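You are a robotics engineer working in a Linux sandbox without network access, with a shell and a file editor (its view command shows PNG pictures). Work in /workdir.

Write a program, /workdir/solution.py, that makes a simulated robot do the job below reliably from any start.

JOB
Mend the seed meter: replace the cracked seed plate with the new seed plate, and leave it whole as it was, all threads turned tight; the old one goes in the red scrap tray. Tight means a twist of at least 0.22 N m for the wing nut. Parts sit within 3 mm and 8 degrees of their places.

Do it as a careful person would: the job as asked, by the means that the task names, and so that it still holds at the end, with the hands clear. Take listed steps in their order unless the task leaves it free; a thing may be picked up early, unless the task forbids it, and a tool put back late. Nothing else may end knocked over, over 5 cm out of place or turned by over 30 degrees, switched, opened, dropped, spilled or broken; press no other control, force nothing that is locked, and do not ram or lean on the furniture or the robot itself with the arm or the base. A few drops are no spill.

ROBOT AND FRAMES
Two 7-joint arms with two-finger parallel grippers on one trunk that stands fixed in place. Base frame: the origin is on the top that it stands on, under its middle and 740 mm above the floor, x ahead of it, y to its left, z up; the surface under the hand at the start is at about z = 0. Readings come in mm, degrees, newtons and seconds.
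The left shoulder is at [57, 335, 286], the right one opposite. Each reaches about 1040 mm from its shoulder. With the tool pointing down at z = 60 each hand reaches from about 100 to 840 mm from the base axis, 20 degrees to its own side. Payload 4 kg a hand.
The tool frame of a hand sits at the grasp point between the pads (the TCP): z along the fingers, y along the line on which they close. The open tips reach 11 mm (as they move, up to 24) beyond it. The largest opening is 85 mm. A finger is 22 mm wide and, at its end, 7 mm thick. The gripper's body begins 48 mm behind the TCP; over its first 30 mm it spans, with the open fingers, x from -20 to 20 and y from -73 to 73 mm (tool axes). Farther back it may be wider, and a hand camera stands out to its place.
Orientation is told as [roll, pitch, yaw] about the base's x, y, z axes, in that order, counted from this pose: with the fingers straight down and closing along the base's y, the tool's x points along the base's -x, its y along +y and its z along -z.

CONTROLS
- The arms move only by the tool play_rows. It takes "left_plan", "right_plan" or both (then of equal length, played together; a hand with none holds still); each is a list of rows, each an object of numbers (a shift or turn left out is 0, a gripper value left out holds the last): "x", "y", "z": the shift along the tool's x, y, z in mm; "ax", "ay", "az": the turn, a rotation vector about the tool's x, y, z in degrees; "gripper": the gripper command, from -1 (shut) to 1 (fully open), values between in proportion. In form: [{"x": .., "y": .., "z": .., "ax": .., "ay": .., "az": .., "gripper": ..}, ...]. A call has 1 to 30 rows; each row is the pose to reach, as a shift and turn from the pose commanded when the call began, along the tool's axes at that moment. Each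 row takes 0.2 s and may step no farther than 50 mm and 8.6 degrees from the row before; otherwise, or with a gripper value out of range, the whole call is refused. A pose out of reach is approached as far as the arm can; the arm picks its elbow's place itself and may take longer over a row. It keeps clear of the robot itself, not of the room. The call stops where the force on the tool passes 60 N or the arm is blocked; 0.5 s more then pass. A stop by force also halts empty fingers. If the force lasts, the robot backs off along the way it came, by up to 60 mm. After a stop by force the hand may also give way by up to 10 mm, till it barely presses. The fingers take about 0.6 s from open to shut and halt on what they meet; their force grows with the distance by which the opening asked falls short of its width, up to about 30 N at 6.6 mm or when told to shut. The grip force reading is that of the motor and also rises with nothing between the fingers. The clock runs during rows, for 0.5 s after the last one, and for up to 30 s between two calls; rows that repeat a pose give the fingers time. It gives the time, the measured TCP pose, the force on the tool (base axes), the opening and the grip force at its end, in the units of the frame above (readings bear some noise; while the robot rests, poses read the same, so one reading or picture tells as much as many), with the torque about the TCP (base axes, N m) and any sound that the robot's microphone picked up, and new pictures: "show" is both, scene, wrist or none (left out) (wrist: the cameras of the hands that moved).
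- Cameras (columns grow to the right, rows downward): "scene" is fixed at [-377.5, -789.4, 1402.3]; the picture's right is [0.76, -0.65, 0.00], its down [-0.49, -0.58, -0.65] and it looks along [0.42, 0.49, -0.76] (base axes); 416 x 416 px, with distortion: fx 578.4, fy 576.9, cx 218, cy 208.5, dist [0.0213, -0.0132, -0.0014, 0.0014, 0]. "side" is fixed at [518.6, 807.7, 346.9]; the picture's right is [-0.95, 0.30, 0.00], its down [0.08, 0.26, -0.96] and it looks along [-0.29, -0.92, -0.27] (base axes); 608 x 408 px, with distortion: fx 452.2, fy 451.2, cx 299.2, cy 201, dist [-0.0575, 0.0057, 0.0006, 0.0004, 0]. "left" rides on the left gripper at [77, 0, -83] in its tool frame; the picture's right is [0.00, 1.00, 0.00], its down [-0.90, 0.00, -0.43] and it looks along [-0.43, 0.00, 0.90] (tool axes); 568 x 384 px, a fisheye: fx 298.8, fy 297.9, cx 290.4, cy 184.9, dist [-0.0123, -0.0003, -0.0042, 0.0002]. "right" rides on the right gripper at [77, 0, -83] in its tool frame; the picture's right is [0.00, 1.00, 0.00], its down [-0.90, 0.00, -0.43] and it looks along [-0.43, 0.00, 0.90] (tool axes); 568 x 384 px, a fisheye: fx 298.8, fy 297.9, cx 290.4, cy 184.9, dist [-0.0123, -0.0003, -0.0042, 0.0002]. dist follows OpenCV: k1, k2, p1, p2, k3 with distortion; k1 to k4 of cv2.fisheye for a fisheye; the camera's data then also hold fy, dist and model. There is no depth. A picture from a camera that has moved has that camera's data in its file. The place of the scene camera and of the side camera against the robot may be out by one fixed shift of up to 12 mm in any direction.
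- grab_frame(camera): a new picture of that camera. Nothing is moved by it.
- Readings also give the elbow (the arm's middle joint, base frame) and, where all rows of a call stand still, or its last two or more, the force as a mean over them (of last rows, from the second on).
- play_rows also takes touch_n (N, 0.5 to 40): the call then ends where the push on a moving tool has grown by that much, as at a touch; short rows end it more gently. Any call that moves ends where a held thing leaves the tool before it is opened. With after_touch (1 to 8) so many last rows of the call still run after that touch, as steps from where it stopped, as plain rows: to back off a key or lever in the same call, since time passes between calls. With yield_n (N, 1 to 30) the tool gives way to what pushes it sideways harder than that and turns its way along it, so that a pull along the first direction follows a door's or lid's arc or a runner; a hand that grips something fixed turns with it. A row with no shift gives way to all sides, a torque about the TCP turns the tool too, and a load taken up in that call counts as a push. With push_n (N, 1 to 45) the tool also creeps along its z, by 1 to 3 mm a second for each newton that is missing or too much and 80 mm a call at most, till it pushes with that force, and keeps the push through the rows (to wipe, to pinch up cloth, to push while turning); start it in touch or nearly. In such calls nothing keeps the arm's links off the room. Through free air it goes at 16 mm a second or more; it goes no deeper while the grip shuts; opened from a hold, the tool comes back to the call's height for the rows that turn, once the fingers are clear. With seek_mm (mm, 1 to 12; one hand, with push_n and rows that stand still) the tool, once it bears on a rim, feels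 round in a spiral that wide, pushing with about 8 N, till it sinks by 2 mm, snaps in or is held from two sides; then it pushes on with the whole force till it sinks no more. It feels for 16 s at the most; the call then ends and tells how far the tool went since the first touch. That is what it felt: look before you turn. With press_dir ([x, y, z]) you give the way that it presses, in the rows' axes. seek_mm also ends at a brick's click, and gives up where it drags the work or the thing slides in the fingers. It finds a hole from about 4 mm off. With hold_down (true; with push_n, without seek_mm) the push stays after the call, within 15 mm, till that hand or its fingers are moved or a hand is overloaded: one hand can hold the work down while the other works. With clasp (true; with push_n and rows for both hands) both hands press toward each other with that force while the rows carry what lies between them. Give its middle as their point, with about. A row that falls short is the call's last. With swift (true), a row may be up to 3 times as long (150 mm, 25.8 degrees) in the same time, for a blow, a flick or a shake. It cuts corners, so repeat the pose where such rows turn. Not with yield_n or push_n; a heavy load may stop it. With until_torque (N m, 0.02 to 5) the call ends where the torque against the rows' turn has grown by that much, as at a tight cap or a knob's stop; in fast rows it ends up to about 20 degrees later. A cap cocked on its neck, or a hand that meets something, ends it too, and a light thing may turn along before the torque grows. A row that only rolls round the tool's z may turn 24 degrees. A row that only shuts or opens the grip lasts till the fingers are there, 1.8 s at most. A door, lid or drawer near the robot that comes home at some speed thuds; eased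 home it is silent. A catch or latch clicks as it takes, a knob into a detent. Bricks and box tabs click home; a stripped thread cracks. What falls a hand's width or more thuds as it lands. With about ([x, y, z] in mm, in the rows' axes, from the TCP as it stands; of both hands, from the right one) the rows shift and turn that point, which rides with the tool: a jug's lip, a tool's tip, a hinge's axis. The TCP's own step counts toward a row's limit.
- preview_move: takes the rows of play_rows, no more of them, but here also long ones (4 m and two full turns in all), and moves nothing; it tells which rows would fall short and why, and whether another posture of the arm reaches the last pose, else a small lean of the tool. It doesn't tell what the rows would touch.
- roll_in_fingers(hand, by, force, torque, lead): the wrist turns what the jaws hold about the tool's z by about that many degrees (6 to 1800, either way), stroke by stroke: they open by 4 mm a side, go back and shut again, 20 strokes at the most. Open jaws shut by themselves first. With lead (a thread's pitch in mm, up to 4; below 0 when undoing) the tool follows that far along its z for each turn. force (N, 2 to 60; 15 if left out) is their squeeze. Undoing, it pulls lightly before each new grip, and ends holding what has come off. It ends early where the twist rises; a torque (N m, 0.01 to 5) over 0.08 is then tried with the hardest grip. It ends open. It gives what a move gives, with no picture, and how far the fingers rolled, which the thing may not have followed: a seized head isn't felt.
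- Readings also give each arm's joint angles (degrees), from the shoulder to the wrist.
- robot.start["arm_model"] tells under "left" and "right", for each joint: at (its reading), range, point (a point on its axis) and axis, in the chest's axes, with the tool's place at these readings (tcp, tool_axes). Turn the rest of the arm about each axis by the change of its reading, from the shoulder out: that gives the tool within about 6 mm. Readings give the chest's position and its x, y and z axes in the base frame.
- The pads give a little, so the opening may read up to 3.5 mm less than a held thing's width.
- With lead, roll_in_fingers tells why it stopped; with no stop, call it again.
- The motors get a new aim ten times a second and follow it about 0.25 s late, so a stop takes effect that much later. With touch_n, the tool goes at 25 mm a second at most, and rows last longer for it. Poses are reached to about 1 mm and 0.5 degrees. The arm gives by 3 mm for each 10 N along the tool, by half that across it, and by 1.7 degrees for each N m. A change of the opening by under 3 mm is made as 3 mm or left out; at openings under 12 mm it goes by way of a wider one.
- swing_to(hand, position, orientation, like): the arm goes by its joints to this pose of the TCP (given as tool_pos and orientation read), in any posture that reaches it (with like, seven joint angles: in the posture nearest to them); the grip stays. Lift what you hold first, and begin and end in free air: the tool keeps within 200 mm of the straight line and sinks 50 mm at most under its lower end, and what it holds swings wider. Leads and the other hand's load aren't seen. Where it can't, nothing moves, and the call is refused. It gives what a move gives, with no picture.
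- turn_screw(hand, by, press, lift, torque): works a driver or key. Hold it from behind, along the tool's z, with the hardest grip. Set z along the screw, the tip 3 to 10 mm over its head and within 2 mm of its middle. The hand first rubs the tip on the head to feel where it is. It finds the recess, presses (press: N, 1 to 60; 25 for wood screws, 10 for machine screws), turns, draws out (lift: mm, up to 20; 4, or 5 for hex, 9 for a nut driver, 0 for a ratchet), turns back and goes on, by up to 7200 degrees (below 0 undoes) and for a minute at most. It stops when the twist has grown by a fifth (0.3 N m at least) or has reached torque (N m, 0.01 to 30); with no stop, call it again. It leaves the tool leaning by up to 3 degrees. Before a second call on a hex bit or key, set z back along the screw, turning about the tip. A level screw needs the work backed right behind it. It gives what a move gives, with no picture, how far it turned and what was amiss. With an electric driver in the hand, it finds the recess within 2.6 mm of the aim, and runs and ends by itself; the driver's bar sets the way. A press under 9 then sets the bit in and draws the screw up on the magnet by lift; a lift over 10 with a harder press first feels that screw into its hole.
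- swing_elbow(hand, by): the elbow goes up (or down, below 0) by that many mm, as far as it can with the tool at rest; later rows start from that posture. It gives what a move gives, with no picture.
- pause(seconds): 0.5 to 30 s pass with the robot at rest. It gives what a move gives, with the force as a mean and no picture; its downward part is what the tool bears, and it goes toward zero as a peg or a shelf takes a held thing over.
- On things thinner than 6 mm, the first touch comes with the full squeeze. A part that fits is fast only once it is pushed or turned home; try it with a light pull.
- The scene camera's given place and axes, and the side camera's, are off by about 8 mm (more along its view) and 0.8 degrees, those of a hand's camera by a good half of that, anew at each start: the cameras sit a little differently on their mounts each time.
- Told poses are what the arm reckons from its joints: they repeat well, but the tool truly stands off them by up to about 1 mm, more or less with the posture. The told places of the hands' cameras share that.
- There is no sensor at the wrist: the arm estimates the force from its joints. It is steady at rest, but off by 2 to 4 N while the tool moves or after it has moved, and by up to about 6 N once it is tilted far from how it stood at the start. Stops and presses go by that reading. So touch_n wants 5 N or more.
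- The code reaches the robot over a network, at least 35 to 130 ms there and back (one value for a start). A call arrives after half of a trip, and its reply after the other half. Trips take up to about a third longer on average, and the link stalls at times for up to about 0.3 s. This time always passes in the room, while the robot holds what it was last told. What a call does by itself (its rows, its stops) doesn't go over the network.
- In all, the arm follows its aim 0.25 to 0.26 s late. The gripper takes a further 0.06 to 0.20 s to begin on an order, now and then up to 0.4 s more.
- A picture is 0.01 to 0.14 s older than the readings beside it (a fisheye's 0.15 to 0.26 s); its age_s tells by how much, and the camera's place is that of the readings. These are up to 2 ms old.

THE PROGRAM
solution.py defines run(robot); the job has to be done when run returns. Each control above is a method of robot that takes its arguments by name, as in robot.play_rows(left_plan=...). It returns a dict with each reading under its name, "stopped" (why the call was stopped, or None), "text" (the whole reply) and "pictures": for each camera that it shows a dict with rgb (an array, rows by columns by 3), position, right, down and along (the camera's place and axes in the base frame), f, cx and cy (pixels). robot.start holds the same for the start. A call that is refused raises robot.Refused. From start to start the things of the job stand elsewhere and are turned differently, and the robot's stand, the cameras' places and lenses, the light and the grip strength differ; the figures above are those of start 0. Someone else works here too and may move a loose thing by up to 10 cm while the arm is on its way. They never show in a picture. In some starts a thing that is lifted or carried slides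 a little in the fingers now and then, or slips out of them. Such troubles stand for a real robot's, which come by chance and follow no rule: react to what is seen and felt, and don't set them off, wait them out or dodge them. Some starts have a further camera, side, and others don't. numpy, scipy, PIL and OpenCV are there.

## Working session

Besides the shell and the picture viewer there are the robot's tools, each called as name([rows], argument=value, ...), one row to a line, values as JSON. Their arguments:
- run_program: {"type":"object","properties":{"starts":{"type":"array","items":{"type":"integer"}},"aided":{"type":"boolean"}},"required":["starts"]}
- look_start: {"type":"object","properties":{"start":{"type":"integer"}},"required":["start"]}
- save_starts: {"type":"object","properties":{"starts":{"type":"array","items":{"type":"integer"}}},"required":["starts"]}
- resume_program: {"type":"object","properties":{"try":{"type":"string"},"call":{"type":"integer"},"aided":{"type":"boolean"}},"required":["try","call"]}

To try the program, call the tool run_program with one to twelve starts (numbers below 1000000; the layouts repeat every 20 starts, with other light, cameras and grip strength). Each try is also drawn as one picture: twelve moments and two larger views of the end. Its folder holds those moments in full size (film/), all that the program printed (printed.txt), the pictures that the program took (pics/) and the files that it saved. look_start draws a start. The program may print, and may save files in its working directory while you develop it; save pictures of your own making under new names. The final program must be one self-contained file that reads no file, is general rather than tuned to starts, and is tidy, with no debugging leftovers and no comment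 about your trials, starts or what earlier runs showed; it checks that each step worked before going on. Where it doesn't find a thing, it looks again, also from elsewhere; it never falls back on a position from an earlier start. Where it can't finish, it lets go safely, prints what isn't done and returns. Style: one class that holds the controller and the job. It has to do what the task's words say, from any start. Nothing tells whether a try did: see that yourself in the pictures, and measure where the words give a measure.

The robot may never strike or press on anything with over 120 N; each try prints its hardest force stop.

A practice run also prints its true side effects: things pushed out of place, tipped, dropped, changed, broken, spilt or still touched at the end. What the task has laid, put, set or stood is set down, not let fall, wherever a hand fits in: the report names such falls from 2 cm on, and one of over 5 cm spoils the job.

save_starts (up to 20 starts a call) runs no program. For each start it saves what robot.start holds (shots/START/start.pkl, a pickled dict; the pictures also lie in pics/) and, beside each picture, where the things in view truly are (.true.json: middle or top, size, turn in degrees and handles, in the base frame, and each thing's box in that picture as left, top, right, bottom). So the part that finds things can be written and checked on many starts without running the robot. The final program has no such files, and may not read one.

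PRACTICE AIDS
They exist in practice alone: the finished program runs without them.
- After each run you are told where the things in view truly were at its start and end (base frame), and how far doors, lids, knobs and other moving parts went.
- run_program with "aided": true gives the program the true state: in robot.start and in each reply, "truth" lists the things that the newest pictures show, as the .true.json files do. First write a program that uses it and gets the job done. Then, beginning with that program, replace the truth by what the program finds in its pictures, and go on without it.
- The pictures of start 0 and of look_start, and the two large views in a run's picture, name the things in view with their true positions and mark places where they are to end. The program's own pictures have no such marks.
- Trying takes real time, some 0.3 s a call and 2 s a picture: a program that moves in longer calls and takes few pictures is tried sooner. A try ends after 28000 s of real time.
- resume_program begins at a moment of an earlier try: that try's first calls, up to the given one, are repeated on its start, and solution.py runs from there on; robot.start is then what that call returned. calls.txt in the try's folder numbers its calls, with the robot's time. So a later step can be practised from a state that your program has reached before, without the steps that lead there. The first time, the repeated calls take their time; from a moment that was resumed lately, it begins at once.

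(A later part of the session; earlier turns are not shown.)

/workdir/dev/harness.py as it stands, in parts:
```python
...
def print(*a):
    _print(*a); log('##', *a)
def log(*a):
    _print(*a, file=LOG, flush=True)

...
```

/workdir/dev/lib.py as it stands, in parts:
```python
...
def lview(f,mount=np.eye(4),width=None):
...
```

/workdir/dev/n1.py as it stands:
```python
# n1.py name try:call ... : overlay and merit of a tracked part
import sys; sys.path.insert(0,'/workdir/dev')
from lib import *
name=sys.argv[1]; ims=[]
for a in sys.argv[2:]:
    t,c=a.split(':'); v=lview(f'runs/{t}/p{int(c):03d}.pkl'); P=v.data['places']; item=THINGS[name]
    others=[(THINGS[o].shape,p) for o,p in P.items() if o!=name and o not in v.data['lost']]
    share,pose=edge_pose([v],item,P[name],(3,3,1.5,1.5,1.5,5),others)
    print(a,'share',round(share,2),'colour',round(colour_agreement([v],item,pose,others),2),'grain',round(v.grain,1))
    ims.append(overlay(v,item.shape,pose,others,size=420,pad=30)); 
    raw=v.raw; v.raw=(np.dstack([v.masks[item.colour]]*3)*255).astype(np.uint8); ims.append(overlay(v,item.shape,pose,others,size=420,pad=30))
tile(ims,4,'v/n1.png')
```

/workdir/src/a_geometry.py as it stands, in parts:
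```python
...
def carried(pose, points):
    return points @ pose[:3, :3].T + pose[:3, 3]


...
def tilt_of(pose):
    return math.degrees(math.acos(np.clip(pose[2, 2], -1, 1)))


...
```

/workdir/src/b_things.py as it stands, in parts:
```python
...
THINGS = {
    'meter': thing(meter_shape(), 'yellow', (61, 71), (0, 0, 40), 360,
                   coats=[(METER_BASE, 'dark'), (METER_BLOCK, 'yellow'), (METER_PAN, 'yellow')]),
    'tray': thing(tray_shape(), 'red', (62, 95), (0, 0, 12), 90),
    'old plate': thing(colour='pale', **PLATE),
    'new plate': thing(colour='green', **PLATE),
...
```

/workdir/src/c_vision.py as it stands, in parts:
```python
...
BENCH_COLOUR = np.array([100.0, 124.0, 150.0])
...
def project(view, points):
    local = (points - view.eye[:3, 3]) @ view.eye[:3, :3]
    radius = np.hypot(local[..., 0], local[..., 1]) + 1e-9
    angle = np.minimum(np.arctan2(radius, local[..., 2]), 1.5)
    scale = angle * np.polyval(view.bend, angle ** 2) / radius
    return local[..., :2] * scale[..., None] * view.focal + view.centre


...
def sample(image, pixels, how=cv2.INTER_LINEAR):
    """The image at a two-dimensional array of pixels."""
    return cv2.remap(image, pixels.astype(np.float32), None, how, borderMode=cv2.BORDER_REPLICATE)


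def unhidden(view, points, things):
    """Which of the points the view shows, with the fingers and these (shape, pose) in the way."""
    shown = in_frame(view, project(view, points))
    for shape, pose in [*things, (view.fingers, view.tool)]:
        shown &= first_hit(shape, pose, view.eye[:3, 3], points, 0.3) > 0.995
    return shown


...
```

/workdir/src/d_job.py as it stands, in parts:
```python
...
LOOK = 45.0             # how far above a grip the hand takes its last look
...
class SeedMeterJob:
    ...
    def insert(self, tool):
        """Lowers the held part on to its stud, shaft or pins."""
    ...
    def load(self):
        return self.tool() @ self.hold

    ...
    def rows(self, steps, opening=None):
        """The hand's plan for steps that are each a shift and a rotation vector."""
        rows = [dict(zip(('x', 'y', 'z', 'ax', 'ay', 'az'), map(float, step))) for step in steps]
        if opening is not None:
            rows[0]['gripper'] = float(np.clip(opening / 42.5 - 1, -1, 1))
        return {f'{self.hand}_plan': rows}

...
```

run_program(starts=[87,88,89,90,91,92,93,94,95,96,97,98], aided=false)

```text
start 87: the program ran to its end; ended at 733 s after 339 calls; force stops 0; side effects: none; picture: runs/026_start87/film.png
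truly, at the start (base frame, mm): seed plate middle [275.0, 247.0, 11.0], turned 4.0 degrees; cut-off brush middle [354.0, 50.0, 51.0], turned -90.0 degrees; hub cone middle [290.0, 50.0, 68.0], turned -90.0 degrees; wing nut middle [290.0, 50.0, 89.0], turned -90.0 degrees; cracked seed plate middle [290.0, 50.0, 47.0], turned -90.0 degrees; red scrap tray top [310.0, -240.0, 4.0], turned -90.0 degrees; leaflet middle [555.0, 83.0, 133.0], turned -77.0 degrees; red scrap tray middle [310.0, -240.0, 13.0], turned -90.0 degrees
truly, at the end (base frame, mm): seed plate middle [291.0, 50.0, 47.0], turned 30.0 degrees; cut-off brush middle [354.0, 50.0, 51.0], turned -90.0 degrees; hub cone middle [290.0, 50.0, 68.0], turned -90.0 degrees; wing nut middle [290.0, 50.0, 89.0], turned 60.0 degrees; cracked seed plate middle [309.0, -240.0, 15.0], turned -90.0 degrees; red scrap tray top [310.0, -240.0, 4.0], turned -90.0 degrees; leaflet middle [555.0, 83.0, 133.0], turned -77.0 degrees
put on and tighten the wing nut: the nut slipped out of the fingers
put on and tighten the wing nut: the nut slipped out of the fingers
The seed meter is mended.
sim 733.4 real 1270 calls 339

start 88: the program ran to its end; ended at 526 s after 262 calls; force stops 0; side effects: none; picture: runs/026_start88/film.png
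truly, at the start (base frame, mm): seed plate middle [217.0, 417.0, 11.0], turned -12.0 degrees; cut-off brush middle [355.0, 100.0, 51.0], turned -90.0 degrees; hub cone middle [290.0, 100.0, 68.0], turned -90.0 degrees; wing nut middle [290.0, 100.0, 89.0], turned -90.0 degrees; cracked seed plate middle [290.0, 100.0, 47.0], turned -90.0 degrees; red scrap tray top [310.0, -190.0, 4.0], turned -90.0 degrees; leaflet middle [579.0, 122.0, 133.0], turned -84.0 degrees; red scrap tray middle [310.0, -190.0, 13.0], turned -90.0 degrees
truly, at the end (base frame, mm): seed plate middle [290.0, 99.0, 47.0], turned -31.0 degrees; cut-off brush middle [355.0, 99.0, 51.0], turned -90.0 degrees; hub cone middle [290.0, 99.0, 68.0], turned -87.0 degrees; wing nut middle [290.0, 100.0, 89.0], turned 156.0 degrees; cracked seed plate middle [312.0, -188.0, 15.0], turned -91.0 degrees; red scrap tray top [310.0, -190.0, 4.0], turned -90.0 degrees; leaflet middle [579.0, 122.0, 133.0], turned -84.0 degrees
The seed meter is mended.
sim 525.5 real 929 calls 262

start 89: the program ran to its end; ended at 525 s after 263 calls; force stops 0; side effects: none; picture: runs/026_start89/film.png
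truly, at the start (base frame, mm): seed plate middle [301.0, 266.0, 11.0], turned -122.0 degrees; cut-off brush middle [304.0, 0.0, 51.0], turned -90.0 degrees; hub cone middle [240.0, 0.0, 68.0], turned -90.0 degrees; wing nut middle [240.0, 0.0, 89.0], turned -90.0 degrees; cracked seed plate middle [240.0, 0.0, 47.0], turned -90.0 degrees; red scrap tray top [260.0, -290.0, 4.0], turned -90.0 degrees; leaflet middle [548.0, -62.0, 133.0], turned -84.0 degrees; oil bottle middle [615.0, -500.0, 109.0], turned -84.0 degrees; red scrap tray middle [260.0, -290.0, 13.0], turned -90.0 degrees
truly, at the end (base frame, mm): seed plate middle [239.0, 0.0, 47.0], turned -151.0 degrees; cut-off brush middle [304.0, -1.0, 51.0], turned -91.0 degrees; hub cone middle [240.0, -1.0, 68.0], turned -90.0 degrees; wing nut middle [240.0, 0.0, 89.0], turned -7.0 degrees; cracked seed plate middle [261.0, -291.0, 15.0], turned -90.0 degrees; red scrap tray top [260.0, -290.0, 4.0], turned -90.0 degrees; leaflet middle [548.0, -62.0, 133.0], turned -84.0 degrees
The seed meter is mended.
sim 524.6 real 957 calls 263

start 90: the program ran to its end; ended at 695 s after 323 calls; force stops 0; side effects: none; picture: runs/026_start90/film.png
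truly, at the start (base frame, mm): seed plate middle [217.0, 289.0, 11.0], turned 101.0 degrees; cut-off brush middle [355.0, 50.0, 51.0], turned -90.0 degrees; hub cone middle [290.0, 50.0, 68.0], turned -90.0 degrees; wing nut middle [290.0, 50.0, 89.0], turned -90.0 degrees; cracked seed plate middle [290.0, 50.0, 47.0], turned -90.0 degrees; red scrap tray top [310.0, -240.0, 4.0], turned -90.0 degrees; leaflet middle [552.0, 163.0, 133.0], turned -72.0 degrees; red scrap tray middle [310.0, -240.0, 13.0], turned -90.0 degrees; oil bottle middle [665.0, -450.0, 109.0], turned -84.0 degrees
truly, at the end (base frame, mm): seed plate middle [291.0, 50.0, 47.0], turned 90.0 degrees; cut-off brush middle [354.0, 49.0, 51.0], turned -90.0 degrees; hub cone middle [289.0, 49.0, 68.0], turned -85.0 degrees; wing nut middle [290.0, 50.0, 89.0], turned -73.0 degrees; cracked seed plate middle [311.0, -242.0, 15.0], turned -91.0 degrees; red scrap tray top [310.0, -240.0, 4.0], turned -90.0 degrees; leaflet middle [552.0, 163.0, 133.0], turned -72.0 degrees
put the cracked plate in the scrap tray: the old plate slipped out of the fingers
fit the cone: the cone slipped out of the fingers
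fit the cone: the cone slipped out of the fingers
The seed meter is mended.
sim 694.7 real 1184 calls 323

start 91: the program ran to its end; ended at 549 s after 272 calls; force stops 0; side effects: none; picture: runs/026_start91/film.png
truly, at the start (base frame, mm): seed plate middle [244.0, 153.0, 11.0], turned -173.0 degrees; cut-off brush middle [254.0, -50.0, 51.0], turned -90.0 degrees; hub cone middle [190.0, -50.0, 68.0], turned -90.0 degrees; wing nut middle [190.0, -50.0, 89.0], turned -90.0 degrees; cracked seed plate middle [190.0, -50.0, 47.0], turned -90.0 degrees; red scrap tray top [210.0, -340.0, 4.0], turned -90.0 degrees; leaflet middle [472.0, -166.0, 133.0], turned -101.0 degrees; red scrap tray middle [210.0, -340.0, 13.0], turned -90.0 degrees; oil bottle middle [565.0, -550.0, 109.0], turned -84.0 degrees
truly, at the end (base frame, mm): seed plate middle [191.0, -50.0, 47.0], turned 150.0 degrees; cut-off brush middle [254.0, -50.0, 51.0], turned -90.0 degrees; hub cone middle [190.0, -50.0, 68.0], turned -90.0 degrees; wing nut middle [190.0, -50.0, 89.0], turned 22.0 degrees; cracked seed plate middle [211.0, -342.0, 15.0], turned -91.0 degrees; red scrap tray top [210.0, -340.0, 4.0], turned -90.0 degrees
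The seed meter is mended.
sim 549.4 real 970 calls 272

start 92: the program ran to its end; ended at 551 s after 265 calls; force stops 0; side effects: none; picture: runs/026_start92/film.png
truly, at the start (base frame, mm): seed plate middle [14.0, 147.0, 11.0], turned -21.0 degrees; cut-off brush middle [305.0, 100.0, 51.0], turned -90.0 degrees; hub cone middle [240.0, 100.0, 68.0], turned -90.0 degrees; wing nut middle [240.0, 100.0, 89.0], turned -90.0 degrees; cracked seed plate middle [240.0, 100.0, 47.0], turned -90.0 degrees; red scrap tray top [260.0, -190.0, 4.0], turned -90.0 degrees; leaflet middle [491.0, -24.0, 133.0], turned -95.0 degrees; red scrap tray middle [260.0, -190.0, 13.0], turned -90.0 degrees; oil bottle middle [615.0, -400.0, 109.0], turned -84.0 degrees
truly, at the end (base frame, mm): seed plate middle [240.0, 100.0, 47.0], turned -30.0 degrees; cut-off brush middle [305.0, 100.0, 51.0], turned -90.0 degrees; hub cone middle [241.0, 100.0, 68.0], turned -90.0 degrees; wing nut middle [240.0, 100.0, 89.0], turned -150.0 degrees; cracked seed plate middle [261.0, -189.0, 15.0], turned -90.0 degrees; red scrap tray top [260.0, -190.0, 4.0], turned -90.0 degrees; leaflet middle [491.0, -24.0, 133.0], turned -95.0 degrees; red scrap tray middle [260.0, -190.0, 13.0], turned -90.0 degrees
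The seed meter is mended.
sim 550.5 real 954 calls 265

start 93: the program ran to its end; ended at 521 s after 255 calls; force stops 0; side effects: none; picture: runs/026_start93/film.png
truly, at the start (base frame, mm): seed plate middle [187.0, 157.0, 11.0], turned 156.0 degrees; cut-off brush middle [354.0, -100.0, 51.0], turned -90.0 degrees; hub cone middle [290.0, -100.0, 68.0], turned -90.0 degrees; wing nut middle [290.0, -100.0, 89.0], turned -90.0 degrees; cracked seed plate middle [290.0, -100.0, 47.0], turned -90.0 degrees; red scrap tray top [310.0, -390.0, 4.0], turned -90.0 degrees; red scrap tray middle [310.0, -390.0, 13.0], turned -90.0 degrees; oil bottle middle [665.0, -600.0, 109.0], turned -84.0 degrees; leaflet middle [534.0, -185.0, 133.0], turned -91.0 degrees; squeeze bottle middle [641.0, -720.0, 86.0], turned -71.0 degrees
truly, at the end (base frame, mm): seed plate middle [291.0, -100.0, 47.0], turned 150.0 degrees; cut-off brush middle [354.0, -101.0, 51.0], turned -90.0 degrees; hub cone middle [290.0, -101.0, 68.0], turned -91.0 degrees; wing nut middle [290.0, -100.0, 89.0], turned 27.0 degrees; cracked seed plate middle [312.0, -390.0, 15.0], turned -90.0 degrees; red scrap tray top [310.0, -390.0, 4.0], turned -90.0 degrees
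The seed meter is mended.
sim 521.0 real 929 calls 255

start 94: the program ran to its end; ended at 617 s after 306 calls; force stops 0; side effects: none; picture: runs/026_start94/film.png
truly, at the start (base frame, mm): seed plate middle [217.0, 170.0, 11.0], turned -45.0 degrees; cut-off brush middle [354.0, 0.0, 51.0], turned -90.0 degrees; hub cone middle [290.0, 0.0, 68.0], turned -90.0 degrees; wing nut middle [290.0, 0.0, 89.0], turned -90.0 degrees; cracked seed plate middle [290.0, 0.0, 47.0], turned -90.0 degrees; red scrap tray top [310.0, -290.0, 4.0], turned -90.0 degrees; leaflet middle [570.0, 109.0, 133.0], turned -96.0 degrees; red scrap tray middle [310.0, -290.0, 13.0], turned -90.0 degrees
truly, at the end (base frame, mm): seed plate middle [290.0, 0.0, 47.0], turned -30.0 degrees; cut-off brush middle [354.0, -1.0, 51.0], turned -90.0 degrees; hub cone middle [290.0, 0.0, 68.0], turned -88.0 degrees; wing nut middle [290.0, 0.0, 89.0], turned 23.0 degrees; cracked seed plate middle [311.0, -292.0, 15.0], turned -90.0 degrees; red scrap tray top [310.0, -290.0, 4.0], turned -90.0 degrees; leaflet middle [570.0, 109.0, 133.0], turned -96.0 degrees
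The seed meter is mended.
sim 616.9 real 1109 calls 306

start 95: the program ran to its end; ended at 707 s after 344 calls; force stops 0; side effects: none; picture: runs/026_start95/film.png
truly, at the start (base frame, mm): seed plate middle [199.0, 173.0, 11.0], turned 8.0 degrees; cut-off brush middle [254.0, -100.0, 51.0], turned -90.0 degrees; hub cone middle [190.0, -100.0, 68.0], turned -90.0 degrees; wing nut middle [190.0, -100.0, 89.0], turned -90.0 degrees; cracked seed plate middle [190.0, -100.0, 47.0], turned -90.0 degrees; red scrap tray top [210.0, -390.0, 4.0], turned -90.0 degrees; leaflet middle [501.0, -38.0, 133.0], turned -88.0 degrees; red scrap tray middle [210.0, -390.0, 13.0], turned -90.0 degrees
truly, at the end (base frame, mm): seed plate middle [190.0, -100.0, 47.0], turned 30.0 degrees; cut-off brush middle [254.0, -101.0, 51.0], turned -90.0 degrees; hub cone middle [190.0, -100.0, 68.0], turned -90.0 degrees; wing nut middle [190.0, -100.0, 89.0], turned 18.0 degrees; cracked seed plate middle [212.0, -389.0, 15.0], turned -120.0 degrees; red scrap tray top [210.0, -390.0, 4.0], turned -90.0 degrees
fit the brush: the brush slipped out of the fingers
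The seed meter is mended.
sim 707.2 real 1354 calls 344

start 96: the program ran to its end; ended at 637 s after 323 calls; force stops 0; side effects: none; picture: runs/026_start96/film.png
truly, at the start (base frame, mm): seed plate middle [278.0, 342.0, 11.0], turned -65.0 degrees; cut-off brush middle [354.0, 100.0, 51.0], turned -90.0 degrees; hub cone middle [290.0, 100.0, 68.0], turned -90.0 degrees; wing nut middle [290.0, 100.0, 89.0], turned -90.0 degrees; cracked seed plate middle [290.0, 100.0, 47.0], turned -90.0 degrees; red scrap tray top [310.0, -190.0, 4.0], turned -90.0 degrees; leaflet middle [550.0, 102.0, 133.0], turned -89.0 degrees; red scrap tray middle [310.0, -190.0, 13.0], turned -90.0 degrees
truly, at the end (base frame, mm): seed plate middle [290.0, 100.0, 47.0], turned -90.0 degrees; cut-off brush middle [354.0, 100.0, 51.0], turned -90.0 degrees; hub cone middle [290.0, 101.0, 68.0], turned -83.0 degrees; wing nut middle [290.0, 100.0, 89.0], turned -95.0 degrees; cracked seed plate middle [311.0, -188.0, 15.0], turned -90.0 degrees; red scrap tray top [310.0, -190.0, 4.0], turned -90.0 degrees; red scrap tray middle [310.0, -190.0, 13.0], turned -90.0 degrees
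take off the cone: the cone slipped out of the fingers
fit the new plate: the new plate slipped out of the fingers
fit the brush: the brush slipped out of the fingers
The seed meter is mended.
sim 637.4 real 1127 calls 323

start 97: the program ran to its end; ended at 551 s after 277 calls; force stops 0; side effects: none; picture: runs/026_start97/film.png
truly, at the start (base frame, mm): seed plate middle [230.0, 419.0, 11.0], turned -161.0 degrees; cut-off brush middle [255.0, 50.0, 51.0], turned -90.0 degrees; hub cone middle [190.0, 50.0, 68.0], turned -90.0 degrees; wing nut middle [190.0, 50.0, 89.0], turned -90.0 degrees; cracked seed plate middle [190.0, 50.0, 47.0], turned -90.0 degrees; red scrap tray top [210.0, -240.0, 4.0], turned -90.0 degrees; leaflet middle [449.0, 12.0, 133.0], turned -100.0 degrees; red scrap tray middle [210.0, -240.0, 13.0], turned -90.0 degrees
truly, at the end (base frame, mm): seed plate middle [190.0, 51.0, 47.0], turned 150.0 degrees; cut-off brush middle [254.0, 49.0, 51.0], turned -90.0 degrees; hub cone middle [190.0, 51.0, 68.0], turned -90.0 degrees; wing nut middle [190.0, 50.0, 89.0], turned 143.0 degrees; cracked seed plate middle [211.0, -239.0, 15.0], turned -90.0 degrees; red scrap tray top [210.0, -240.0, 4.0], turned -90.0 degrees; leaflet middle [449.0, 12.0, 133.0], turned -100.0 degrees
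The seed meter is mended.
sim 550.6 real 965 calls 277

start 98: the program ran to its end; ended at 743 s after 353 calls; force stops 0; side effects: none; picture: runs/026_start98/film.png
truly, at the start (base frame, mm): seed plate middle [197.0, 345.0, 11.0], turned 74.0 degrees; cut-off brush middle [255.0, 50.0, 51.0], turned -90.0 degrees; hub cone middle [190.0, 50.0, 68.0], turned -90.0 degrees; wing nut middle [190.0, 50.0, 89.0], turned -90.0 degrees; cracked seed plate middle [190.0, 50.0, 47.0], turned -90.0 degrees; red scrap tray top [210.0, -240.0, 4.0], turned -90.0 degrees; leaflet middle [458.0, 79.0, 133.0], turned -94.0 degrees; oil bottle middle [554.0, 670.0, 109.0], turned -113.0 degrees; red scrap tray middle [210.0, -240.0, 13.0], turned -90.0 degrees
truly, at the end (base frame, mm): seed plate middle [190.0, 50.0, 47.0], turned 90.0 degrees; cut-off brush middle [254.0, 50.0, 51.0], turned -90.0 degrees; hub cone middle [190.0, 50.0, 68.0], turned -105.0 degrees; wing nut middle [190.0, 50.0, 89.0], turned -9.0 degrees; cracked seed plate middle [211.0, -239.0, 15.0], turned -90.0 degrees; red scrap tray top [210.0, -240.0, 4.0], turned -90.0 degrees; leaflet middle [458.0, 79.0, 133.0], turned -94.0 degrees
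take off the cone: the cone slipped out of the fingers
put the cracked plate in the scrap tray: the old plate slipped out of the fingers
put on and tighten the wing nut: the nut slipped out of the fingers
The seed meter is mended.
sim 742.6 real 1298 calls 353
```

```bash
cd /workdir; for f in runs/02[56]_*/log.txt; do echo $(echo $f | cut -d/ -f2) proof: $(grep "proof " $f | grep -v ">" | awk '{print $2}' | tr '\n' ' ') "| searches" $(grep -c "search>look_round>travel>move" $f) "wide" $(grep -c "LOOK.*wide_views" $f) "unsure" $(grep -c UNSURE $f) "| maxF" $(grep -o "F \[[^]]*\]" $f | tr -d 'F[]' | awk '{m=sqrt($1*$1+$2*$2+$3*$3); if(m>x)x=m} END{printf "%.0f", x}'); done; for s in 94 95; do echo $s; awk '/^== put the cracked/,/^== check/' runs/026_start$s/log.txt | grep -E "^##|^   (plan|goal|note|gauge)|^==" | cut -c1-110; done
```

```text
025_start75 proof: 0.27 0.31 0.24 0.51 | searches 0 wide 2 unsure 0 | maxF 11
025_start76 proof: 0.62 | searches 0 wide 1 unsure 0 | maxF 10
025_start77 proof: 0.52 | searches 4 wide 1 unsure 0 | maxF 10
025_start78 proof: 0.40 0.37 0.41 0.56 | searches 0 wide 1 unsure 0 | maxF 10
025_start79 proof: 0.34 0.40 0.70 | searches 0 wide 2 unsure 0 | maxF 8
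025_start80 proof: 0.26 0.58 | searches 4 wide 2 unsure 0 | maxF 10
025_start81 proof: 0.55 | searches 6 wide 2 unsure 0 | maxF 9
025_start82 proof: 0.32 0.38 0.57 | searches 1 wide 2 unsure 0 | maxF 9
025_start83 proof: 0.26 0.42 | searches 0 wide 2 unsure 0 | maxF 8
025_start84 proof: 0.32 0.43 | searches 2 wide 1 unsure 0 | maxF 10
025_start85 proof: 0.43 | searches 0 wide 1 unsure 0 | maxF 10
025_start86 proof: 0.01 0.51 | searches 2 wide 2 unsure 0 | maxF 9
026_start87 proof: 0.39 0.46 | searches 3 wide 1 unsure 0 | maxF 10
026_start88 proof: 0.33 0.34 0.38 0.73 | searches 0 wide 2 unsure 0 | maxF 11
026_start89 proof: 0.40 0.50 | searches 0 wide 2 unsure 0 | maxF 12
026_start90 proof: -0.01 0.25 0.31 0.67 | searches 3 wide 1 unsure 0 | maxF 11
026_start91 proof: -0.00 0.49 | searches 1 wide 2 unsure 0 | maxF 10
026_start92 proof: 0.36 0.57 | searches 0 wide 1 unsure 0 | maxF 9
026_start93 proof: 0.50 | searches 0 wide 2 unsure 0 | maxF 9
026_start94 proof: 0.31 0.51 | searches 1 wide 2 unsure 0 | maxF 10
026_start95 proof: 0.35 0.51 | searches 3 wide 1 unsure 2 | maxF 10
026_start96 proof: 0.44 | searches 4 wide 1 unsure 0 | maxF 8
026_start97 proof: 0.30 0.28 0.57 | searches 0 wide 1 unsure 0 | maxF 10
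026_start98 proof: 0.33 0.36 0.57 | searches 8 wide 1 unsure 0 | maxF 8
94
== put the cracked plate in the scrap tray 221.8 call 95
   note tray 0.33 [ 298.2 -304.3    0. ] yaw 112.4 tilt 0.0 None
   note tray 0.92 [ 310.3 -292.5   -0. ] yaw -0.4 tilt 0.0 None
   plan old plate left pick [289.6  -0.8  67. ] 0 pitch 0 w 33.6 cost 9 cpu 0.2
   note old plate 0.97 [290.2  -1.4  36.3] yaw -0.2 tilt 0.1 None
   goal old plate lay_in_tray [ 310.8 -292.    35. ] -1 pitch 0 tilt 0 cost 6
   goal old plate lay_in_tray [ 310.5 -291.9   38.2] 0 pitch 0 tilt 0 cost 5
   note tray 0.96 [ 310.9 -292.5    0.4] yaw -0.3 tilt 0.1 None
   note old plate 0.99 [ 311.3 -293.6    4.1] yaw -0.6 tilt 0.1 None
== fit the new plate 265.0 call 120
   plan new plate right pick [217.8 168.1  31. ] -16 pitch 0 w 33.6 cost 26 cpu 0.2
   gauge [-2.7 -1.4  1.7  0.1  0.1  0.1] [290.9   0.7   0. ] -0.20
   note new plate 0.98 [217.6 171.1  -0. ] yaw 44.5 tilt 0.1 None
   goal new plate insert [291.    0.1  68. ] 0 pitch 0 tilt 0 cost 11
   note new plate 0.94 [290.9   1.   35.6] yaw 59.9 tilt 0.1 None
== fit the brush 338.2 call 163
   plan brush right pick [134.3 -36.2  27.5] 0 pitch 9 w 52 cost 5 cpu 0.4
   note brush 0.94 [131.3 -34.2   1.8] yaw 0.3 tilt 1.6 None
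   goal brush insert [371.6   1.   69.3] 0 pitch 8 tilt 0 cost 21
   note brush 0.77 [367.8   1.6  44.8] yaw -0.1 tilt 0.0 None
== fit the cone 363.4 call 183
   plan cone left pick [ 107.8 -132.4   23.6] 0 pitch 0 w 52 cost 25 cpu 1.5
   note cone 0.01 [ 108.  -132.3    0.6] yaw 0.0 tilt 0.3 None
   note cone 0.85 [ 140.4 -172.1    1.5] yaw -0.2 tilt 0.4 None
   plan cone left pick [ 140.4 -172.3   24.5] 150 pitch 0 w 52 cost 2 cpu 1.9
   note cone 0.91 [ 141.2 -171.7    0.8] yaw -0.3 tilt 0.2 None
   goal cone insert [291.5   1.4  81.1] 150 pitch 0 tilt 0 cost 0
   note cone 0.87 [289.8  -0.8  58.6] yaw 0.2 tilt 0.3 None
== put on and tighten the wing nut 439.0 call 218
   plan brush left pick [364.9   1.6  69.6] 180 pitch 8 w 52 cost 19 cpu 0.5
   note brush 0.61 [367.4  -0.3  44.7] yaw -0.2 tilt 1.3 None
   goal brush insert [364.6  -0.9  69.3] 179 pitch 8 tilt 0 cost 17
   note brush 0.75 [366.7  -1.5  44.3] yaw -0.7 tilt 1.6 None
   plan nut left pick [348.5 229.   29.8] -135 pitch 0 w 17 cost 2 cpu 1.0
   note nut 0.84 [348.8 228.8   1.6] yaw -112.8 tilt 0.3 None
   goal nut insert [289.5  -1.2 106.9] -113 pitch 0 tilt 0 cost 12
   note nut 0.93 [289.8  -0.5  87.1] yaw -90.2 tilt 0.3 None
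   note nut 0.97 [290.5  -1.2  86.8] yaw -90.1 tilt 0.3 None
   note nut 0.87 [290.1  -0.9  78.4] yaw -157.4 tilt 0.2 None
== check the work 597.8 call 297
95
== put the cracked plate in the scrap tray 226.9 call 98
   note tray 0.92 [ 213.4 -389.1    0.8] yaw 0.1 tilt 0.9 None
   plan old plate left pick [186.7 -94.2  69.1] 120 pitch 16 w 33.6 cost 17 cpu 0.4
   note old plate 0.98 [ 190.  -100.    36.3] yaw 0.1 tilt 0.2 None
   goal old plate lay_in_tray [ 213.7 -382.9   38.1] 90 pitch 16 tilt 1 cost 20
   note tray 0.94 [ 211.5 -388.6    0.3] yaw 0.0 tilt 1.1 None
   note old plate 1.00 [ 211.8 -389.3    3.9] yaw -29.8 tilt 0.2 None
== fit the new plate 250.5 call 116
   plan new plate left pick [200.5 167.4  33.1] 98 pitch -16 w 33.6 cost 8 cpu 0.2
   note new plate 0.96 [198.9 173.8  -0.3] yaw 38.0 tilt 0.1 None
   goal new plate insert [ 193.7 -107.3   72.4] 120 pitch -19 tilt 0 cost 31
   note new plate 0.80 [190.  -99.8  35.7] yaw 59.8 tilt 0.1 None
== fit the brush 287.2 call 150
   plan brush left pick [ 245.6 -250.4   25.7] 120 pitch -2 w 52 cost 1 cpu 0.5
   note brush 0.91 [ 245.3 -249.7   17.8] yaw 143.5 tilt 177.5 None
   plan brush left pick [ 247.2 -253.    22.1] 121 pitch -16 w 52 cost 55 cpu 1.8
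   note brush 0.81 [ 245.5 -249.8   17.5] yaw 142.3 tilt 177.1 None
   goal brush set_down [324.2 147.2  38.9] 90 pitch 80 tilt 87 cost 399
## fit the brush: the brush slipped out of the fingers
   note cone 0.87 [252.   59.9  -0.1] yaw -0.0 tilt 0.2 None
   note brush 0.81 [367.9 121.6  32.9] yaw -94.0 tilt 75.6 None
   plan brush left pick [365.8 129.7  49.3] -4 pitch -8 w 16 cost 46 cpu 0.6
   note brush 0.88 [367.6 121.   33.1] yaw -94.0 tilt 75.0 None
   goal brush set_down [ 241.  -243.1   50.7] 0 pitch 0 tilt 75 cost 136
   note old plate 0.84 [ 212.5 -389.3    4.3] yaw -29.8 tilt 0.2 None
   note brush 0.69 [ 240.4 -250.8   36.3] yaw -88.8 tilt 89.2 None
   plan brush left pick [ 240.3 -236.7   47.6] 90 pitch 24 w 52 cost 43 cpu 1.2
   note brush 0.87 [ 239.7 -234.3   36.6] yaw 88.9 tilt 92.0 None
   plan brush left pick [ 239.7 -244.4   48.7] 90 pitch -8 w 52 cost 34 cpu 1.1
   note brush 0.98 [ 240.3 -250.9   36.1] yaw -88.9 tilt 88.4 None
   plan brush left pick [ 240.1 -233.3   45.6] 91 pitch 40 w 52 cost 50 cpu 1.1
   note brush 0.94 [ 240.  -250.6   36.4] yaw -89.4 tilt 88.1 None
   goal brush set_down [103.1 107.1  30.3] 120 pitch -34 tilt 15 cost 220
   note brush 0.49 [102.9 107.8   9.7] yaw -60.0 tilt 16.5 None
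   note cone 0.85 [251.6  60.1   0.5] yaw 0.0 tilt 0.1 None
   note nut 0.83 [144.   59.7   0.5] yaw 97.5 tilt 1.1 None
   note brush 0.94 [102.4 106.9   1.6] yaw -61.1 tilt 3.6 None
   plan brush left pick [104.7 103.1  26.2] 119 pitch -12 w 52 cost 16 cpu 0.6
   note brush 0.99 [102.6 106.7   1. ] yaw -61.0 tilt 3.1 None
   goal brush insert [ 270.1 -100.2   68.6] 180 pitch -8 tilt 0 cost 25
   note brush 0.90 [ 266.6 -100.6   44.1] yaw 0.1 tilt 0.3 None
== fit the cone 530.0 call 257
   plan cone left pick [251.6  60.1  23.5] -180 pitch 0 w 52 cost 0 cpu 1.3
   note cone 0.85 [252.   60.    0.3] yaw 0.3 tilt 0.0 None
   goal cone insert [ 189.3 -100.4   80.7] -180 pitch 0 tilt 0 cost 0
   note cone 0.87 [ 190.3 -100.2   58.2] yaw 0.3 tilt 0.4 None
== put on and tighten the wing nut 554.9 call 277
   plan nut left pick [143.6  60.2  28.5] 120 pitch 1 w 17 cost 6 cpu 0.7
   note nut 0.91 [143.7  59.6   0.4] yaw 97.7 tilt 1.0 None
   goal nut insert [189.9 -99.6 105. ] 112 pitch 0 tilt 0 cost 10
   note nut 0.91 [ 189.8 -100.4   85.7] yaw 89.7 tilt 0.4 None
   note nut 0.92 [ 189.9 -100.4   85.5] yaw 89.6 tilt 0.5 None
   note nut 0.85 [190.4 -99.9  77.9] yaw -161.6 tilt 0.4 None
== check the work 686.9 call 335
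```

View /workdir/runs/026_start98/film.png

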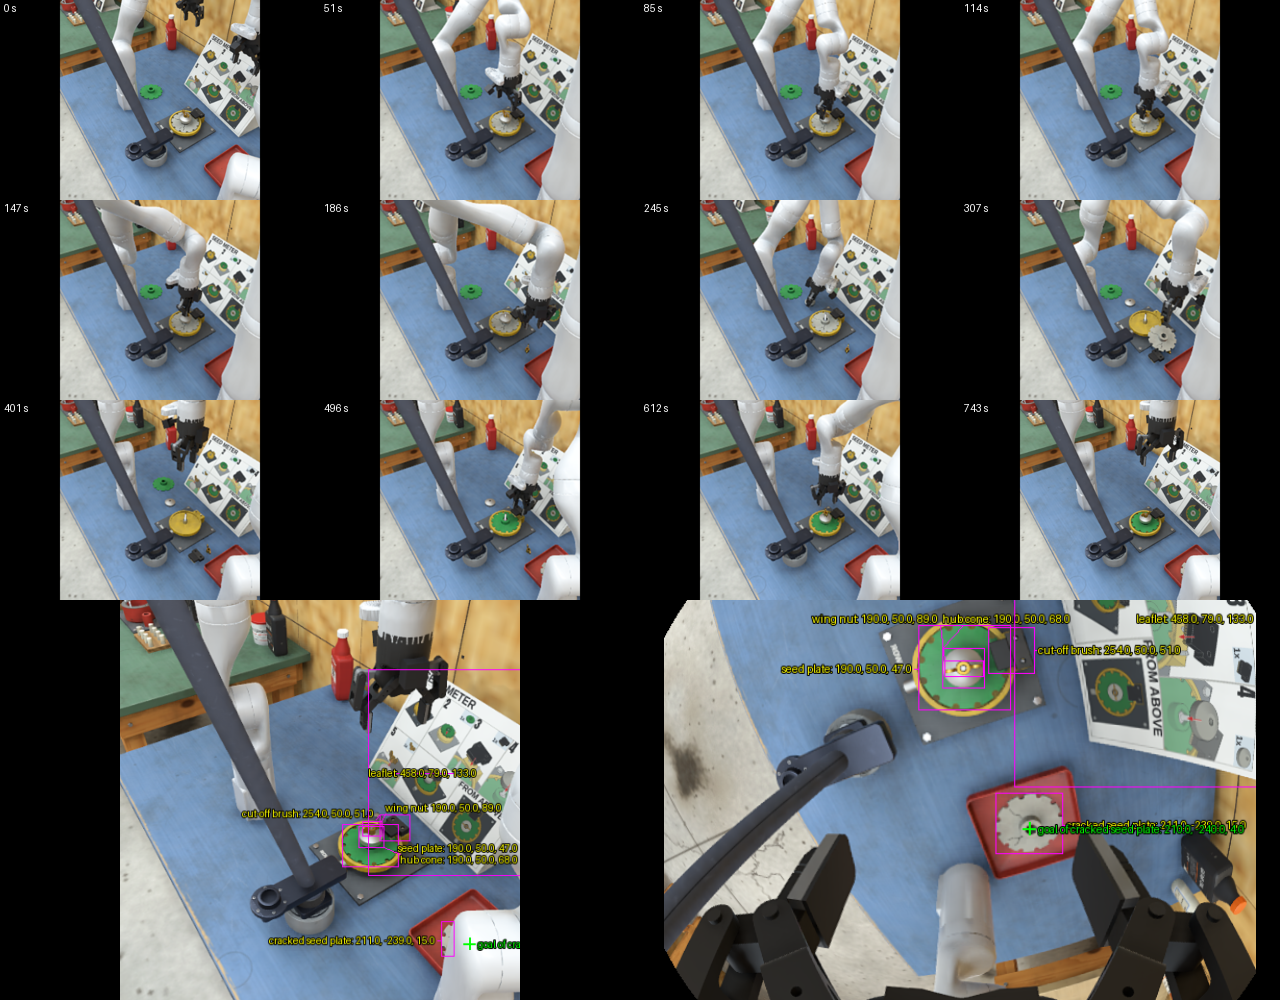

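```bash
cd /workdir; grep -B1 -E "note brush 0.(91|81) \[ 245" runs/026_start95/log.txt | cut -c1-100;  awk '/^== take off the brush/,/^== put the cracked/' runs/026_start95/log.txt | grep -B1 "note brush" | cut -c1-100;  c=$(grep -B1 -E "note brush 0.(91|81) \[ 245" runs/026_start95/log.txt | grep LOOK | cut -d' ' -f1); python3 dev/n1.py brush $(for k in $c; do echo 026_start95:$k; done)
```

```text
98 LOOK carry>put_down>look>look
   note brush 0.81 [ 245.3 -249.7    2.2] yaw -59.9 tilt 1.8 None
--
154 LOOK carry>approach>look>look
   note brush 0.91 [ 245.3 -249.7   17.8] yaw 143.5 tilt 177.5 None
--
158 LOOK carry>approach>look>look
   note brush 0.81 [ 245.5 -249.8   17.5] yaw 142.3 tilt 177.1 None
85 LOOK carry>approach>look>look
   note brush 0.75 [267.5 -99.7  43.9] yaw 0.1 tilt 0.5 None
--
98 LOOK carry>put_down>look>look
   note brush 0.81 [ 245.3 -249.7    2.2] yaw -59.9 tilt 1.8 None
026_start95:98 share 0.97 colour 0.84 grain 3.4
026_start95:154 share 0.94 colour 0.69 grain 3.6
026_start95:158 share 0.92 colour 0.88 grain 3.7
```

View /workdir/v/n1.png

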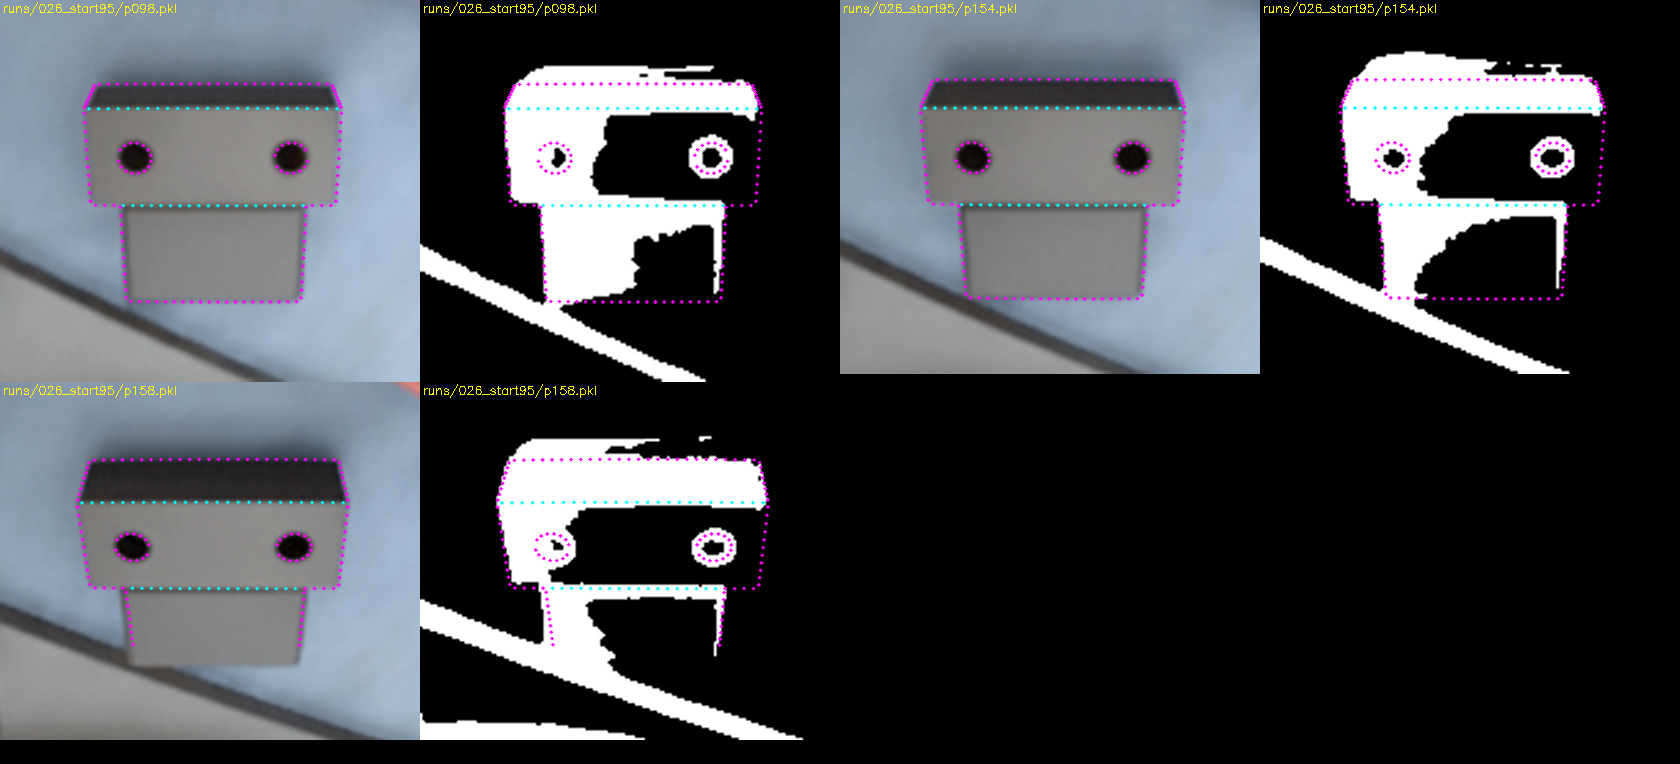

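```bash
cd /workdir; cat > dev/b1.py <<'EOF'
import sys,re; sys.path.insert(0,'/workdir/dev')
from lib import *
item=THINGS['brush']; rows=[]
def balanced(v):
    rgb=cv2.GaussianBlur(v.rgb,(0,0),0.8); h,s,val=cv2.split(cv2.cvtColor(rgb,cv2.COLOR_RGB2HSV)); b=(abs(h-212)<22)&(s>.17)&(val>60)
    return (rgb*BENCH_COLOUR/np.median(rgb[b],axis=0)).astype(np.float32) if b.sum()>2000 else rgb
for f in sorted(glob.glob('runs/0[12]*/log.txt')):
    L=open(f).read().split('\n'); looks=[]
    for i,l in enumerate(L):
        m=re.match(r'(\d+) LOOK (\S+)',l)
        if m: looks.append((int(m[1]),m[2]))
        m=re.match(r'   note brush ([\d.]+) .*tilt ([\d.]+) (.*)',l)
        if m and float(m[1])>0.6 and (float(m[2])>140 or (float(m[2])<10 and f>'runs/024')):
            nxt=[int(x.split()[0]) for x in L[i:] if re.match(r'\d+ LOOK',x)]
            if not nxt: continue
            try: pose=pickle.load(open(f[:-7]+f'p{nxt[0]:03d}.pkl','rb'))['places']['brush']
            except Exception: continue
            if abs(tilt_of(pose)-float(m[2]))>1: continue
            for c,who in looks[-3 if 'look_round' in looks[-1][1] else -1:]:
                v=lview(f[:-7]+f'p{c:03d}.pkl'); up=tilt_of(pose)<90
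                pts=np.array([(-28.5,y,15.3 if up else -1) for y in (-12,0,12)]+[(0,y,15.9 if up else .4) for y in (-7,0,7)],float)
                W=carried(pose,pts)
                if not unhidden(v,W,[(item.shape,pose)]).all(): continue
                col=sample(balanced(v),project(v,W)[None])[0]
                rows.append((f.split('/')[1],c,up,col[:3].mean(0),col[3:].mean(0),m[3][-12:]))
pickle.dump(rows,open('/tmp/b1.pk','wb'))
U=[r for r in rows if r[2]]; D=[r for r in rows if not r[2]]
print(len(U),'upright: tongue value pct',np.percentile([r[3].max() for r in U],[0,10,50,90,99,100]),'ratio',np.percentile([r[3][0]/r[4][0] for r in U],[0,1,10,50,90,99,100]),'warm',np.percentile([r[3][0]/r[3][2]/(r[4][0]/r[4][2]) for r in U],[0,1,50,99,100]))
for r in D: print(r[0],r[1],r[3].round(),r[4].round(),round(r[3][0]/r[4][0],2),r[5])
EOF
OMP_NUM_THREADS=1 timeout 550 python3 dev/b1.py | sed 's/ \+/ /g' | tail -70
```

```text
188 upright: tongue value pct [ 47.7 54.74 76.22 86.09 91.65 105.46] ratio [0.78 0.82 0.86 0.92 1.06 1.27 1.3 ] warm [0.85 0.86 0.94 0.98 1.19]
014_start4 223 [188. 171. 118.] [44. 42. 41.] 4.31 -82.0, 157)
014_start4 225 [188. 172. 119.] [47. 47. 47.] 4.01 -82.0, 157)
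014_start4 227 [172. 157. 109.] [47. 48. 48.] 3.65 -82.0, 157)
014_start4 233 [191. 176. 122.] [131. 123. 108.] 1.46 -82.0, 157)
021_start12 213 [180. 166. 117.] [44. 42. 40.] 4.07 -124.0, 155)
021_start12 215 [184. 170. 122.] [50. 49. 48.] 3.67 -124.0, 155)
021_start12 217 [162. 148. 104.] [45. 43. 42.] 3.6 -124.0, 155)
021_start12 227 [162. 147. 100.] [48. 47. 47.] 3.39 -124.0, 155)
021_start12 238 [164. 144. 92.] [40. 36. 31.] 4.13 -124.0, 155)
021_start12 242 [121. 118. 103.] [96. 93. 84.] 1.27 -124.0, 155)
021_start23 186 [186. 171. 114.] [48. 46. 45.] 3.84 -93.0, 157)
021_start23 188 [202. 183. 123.] [45. 42. 40.] 4.47 -93.0, 157)
021_start23 190 [176. 160. 107.] [48. 47. 46.] 3.65 -93.0, 157)
021_start23 193 [135. 131. 105.] [108. 105. 95.] 1.25 -93.0, 157)
026_start95 154 [105. 108. 109.] [111. 113. 111.] 0.94 None
026_start95 158 [101. 105. 107.] [109. 112. 112.] 0.92 None
```

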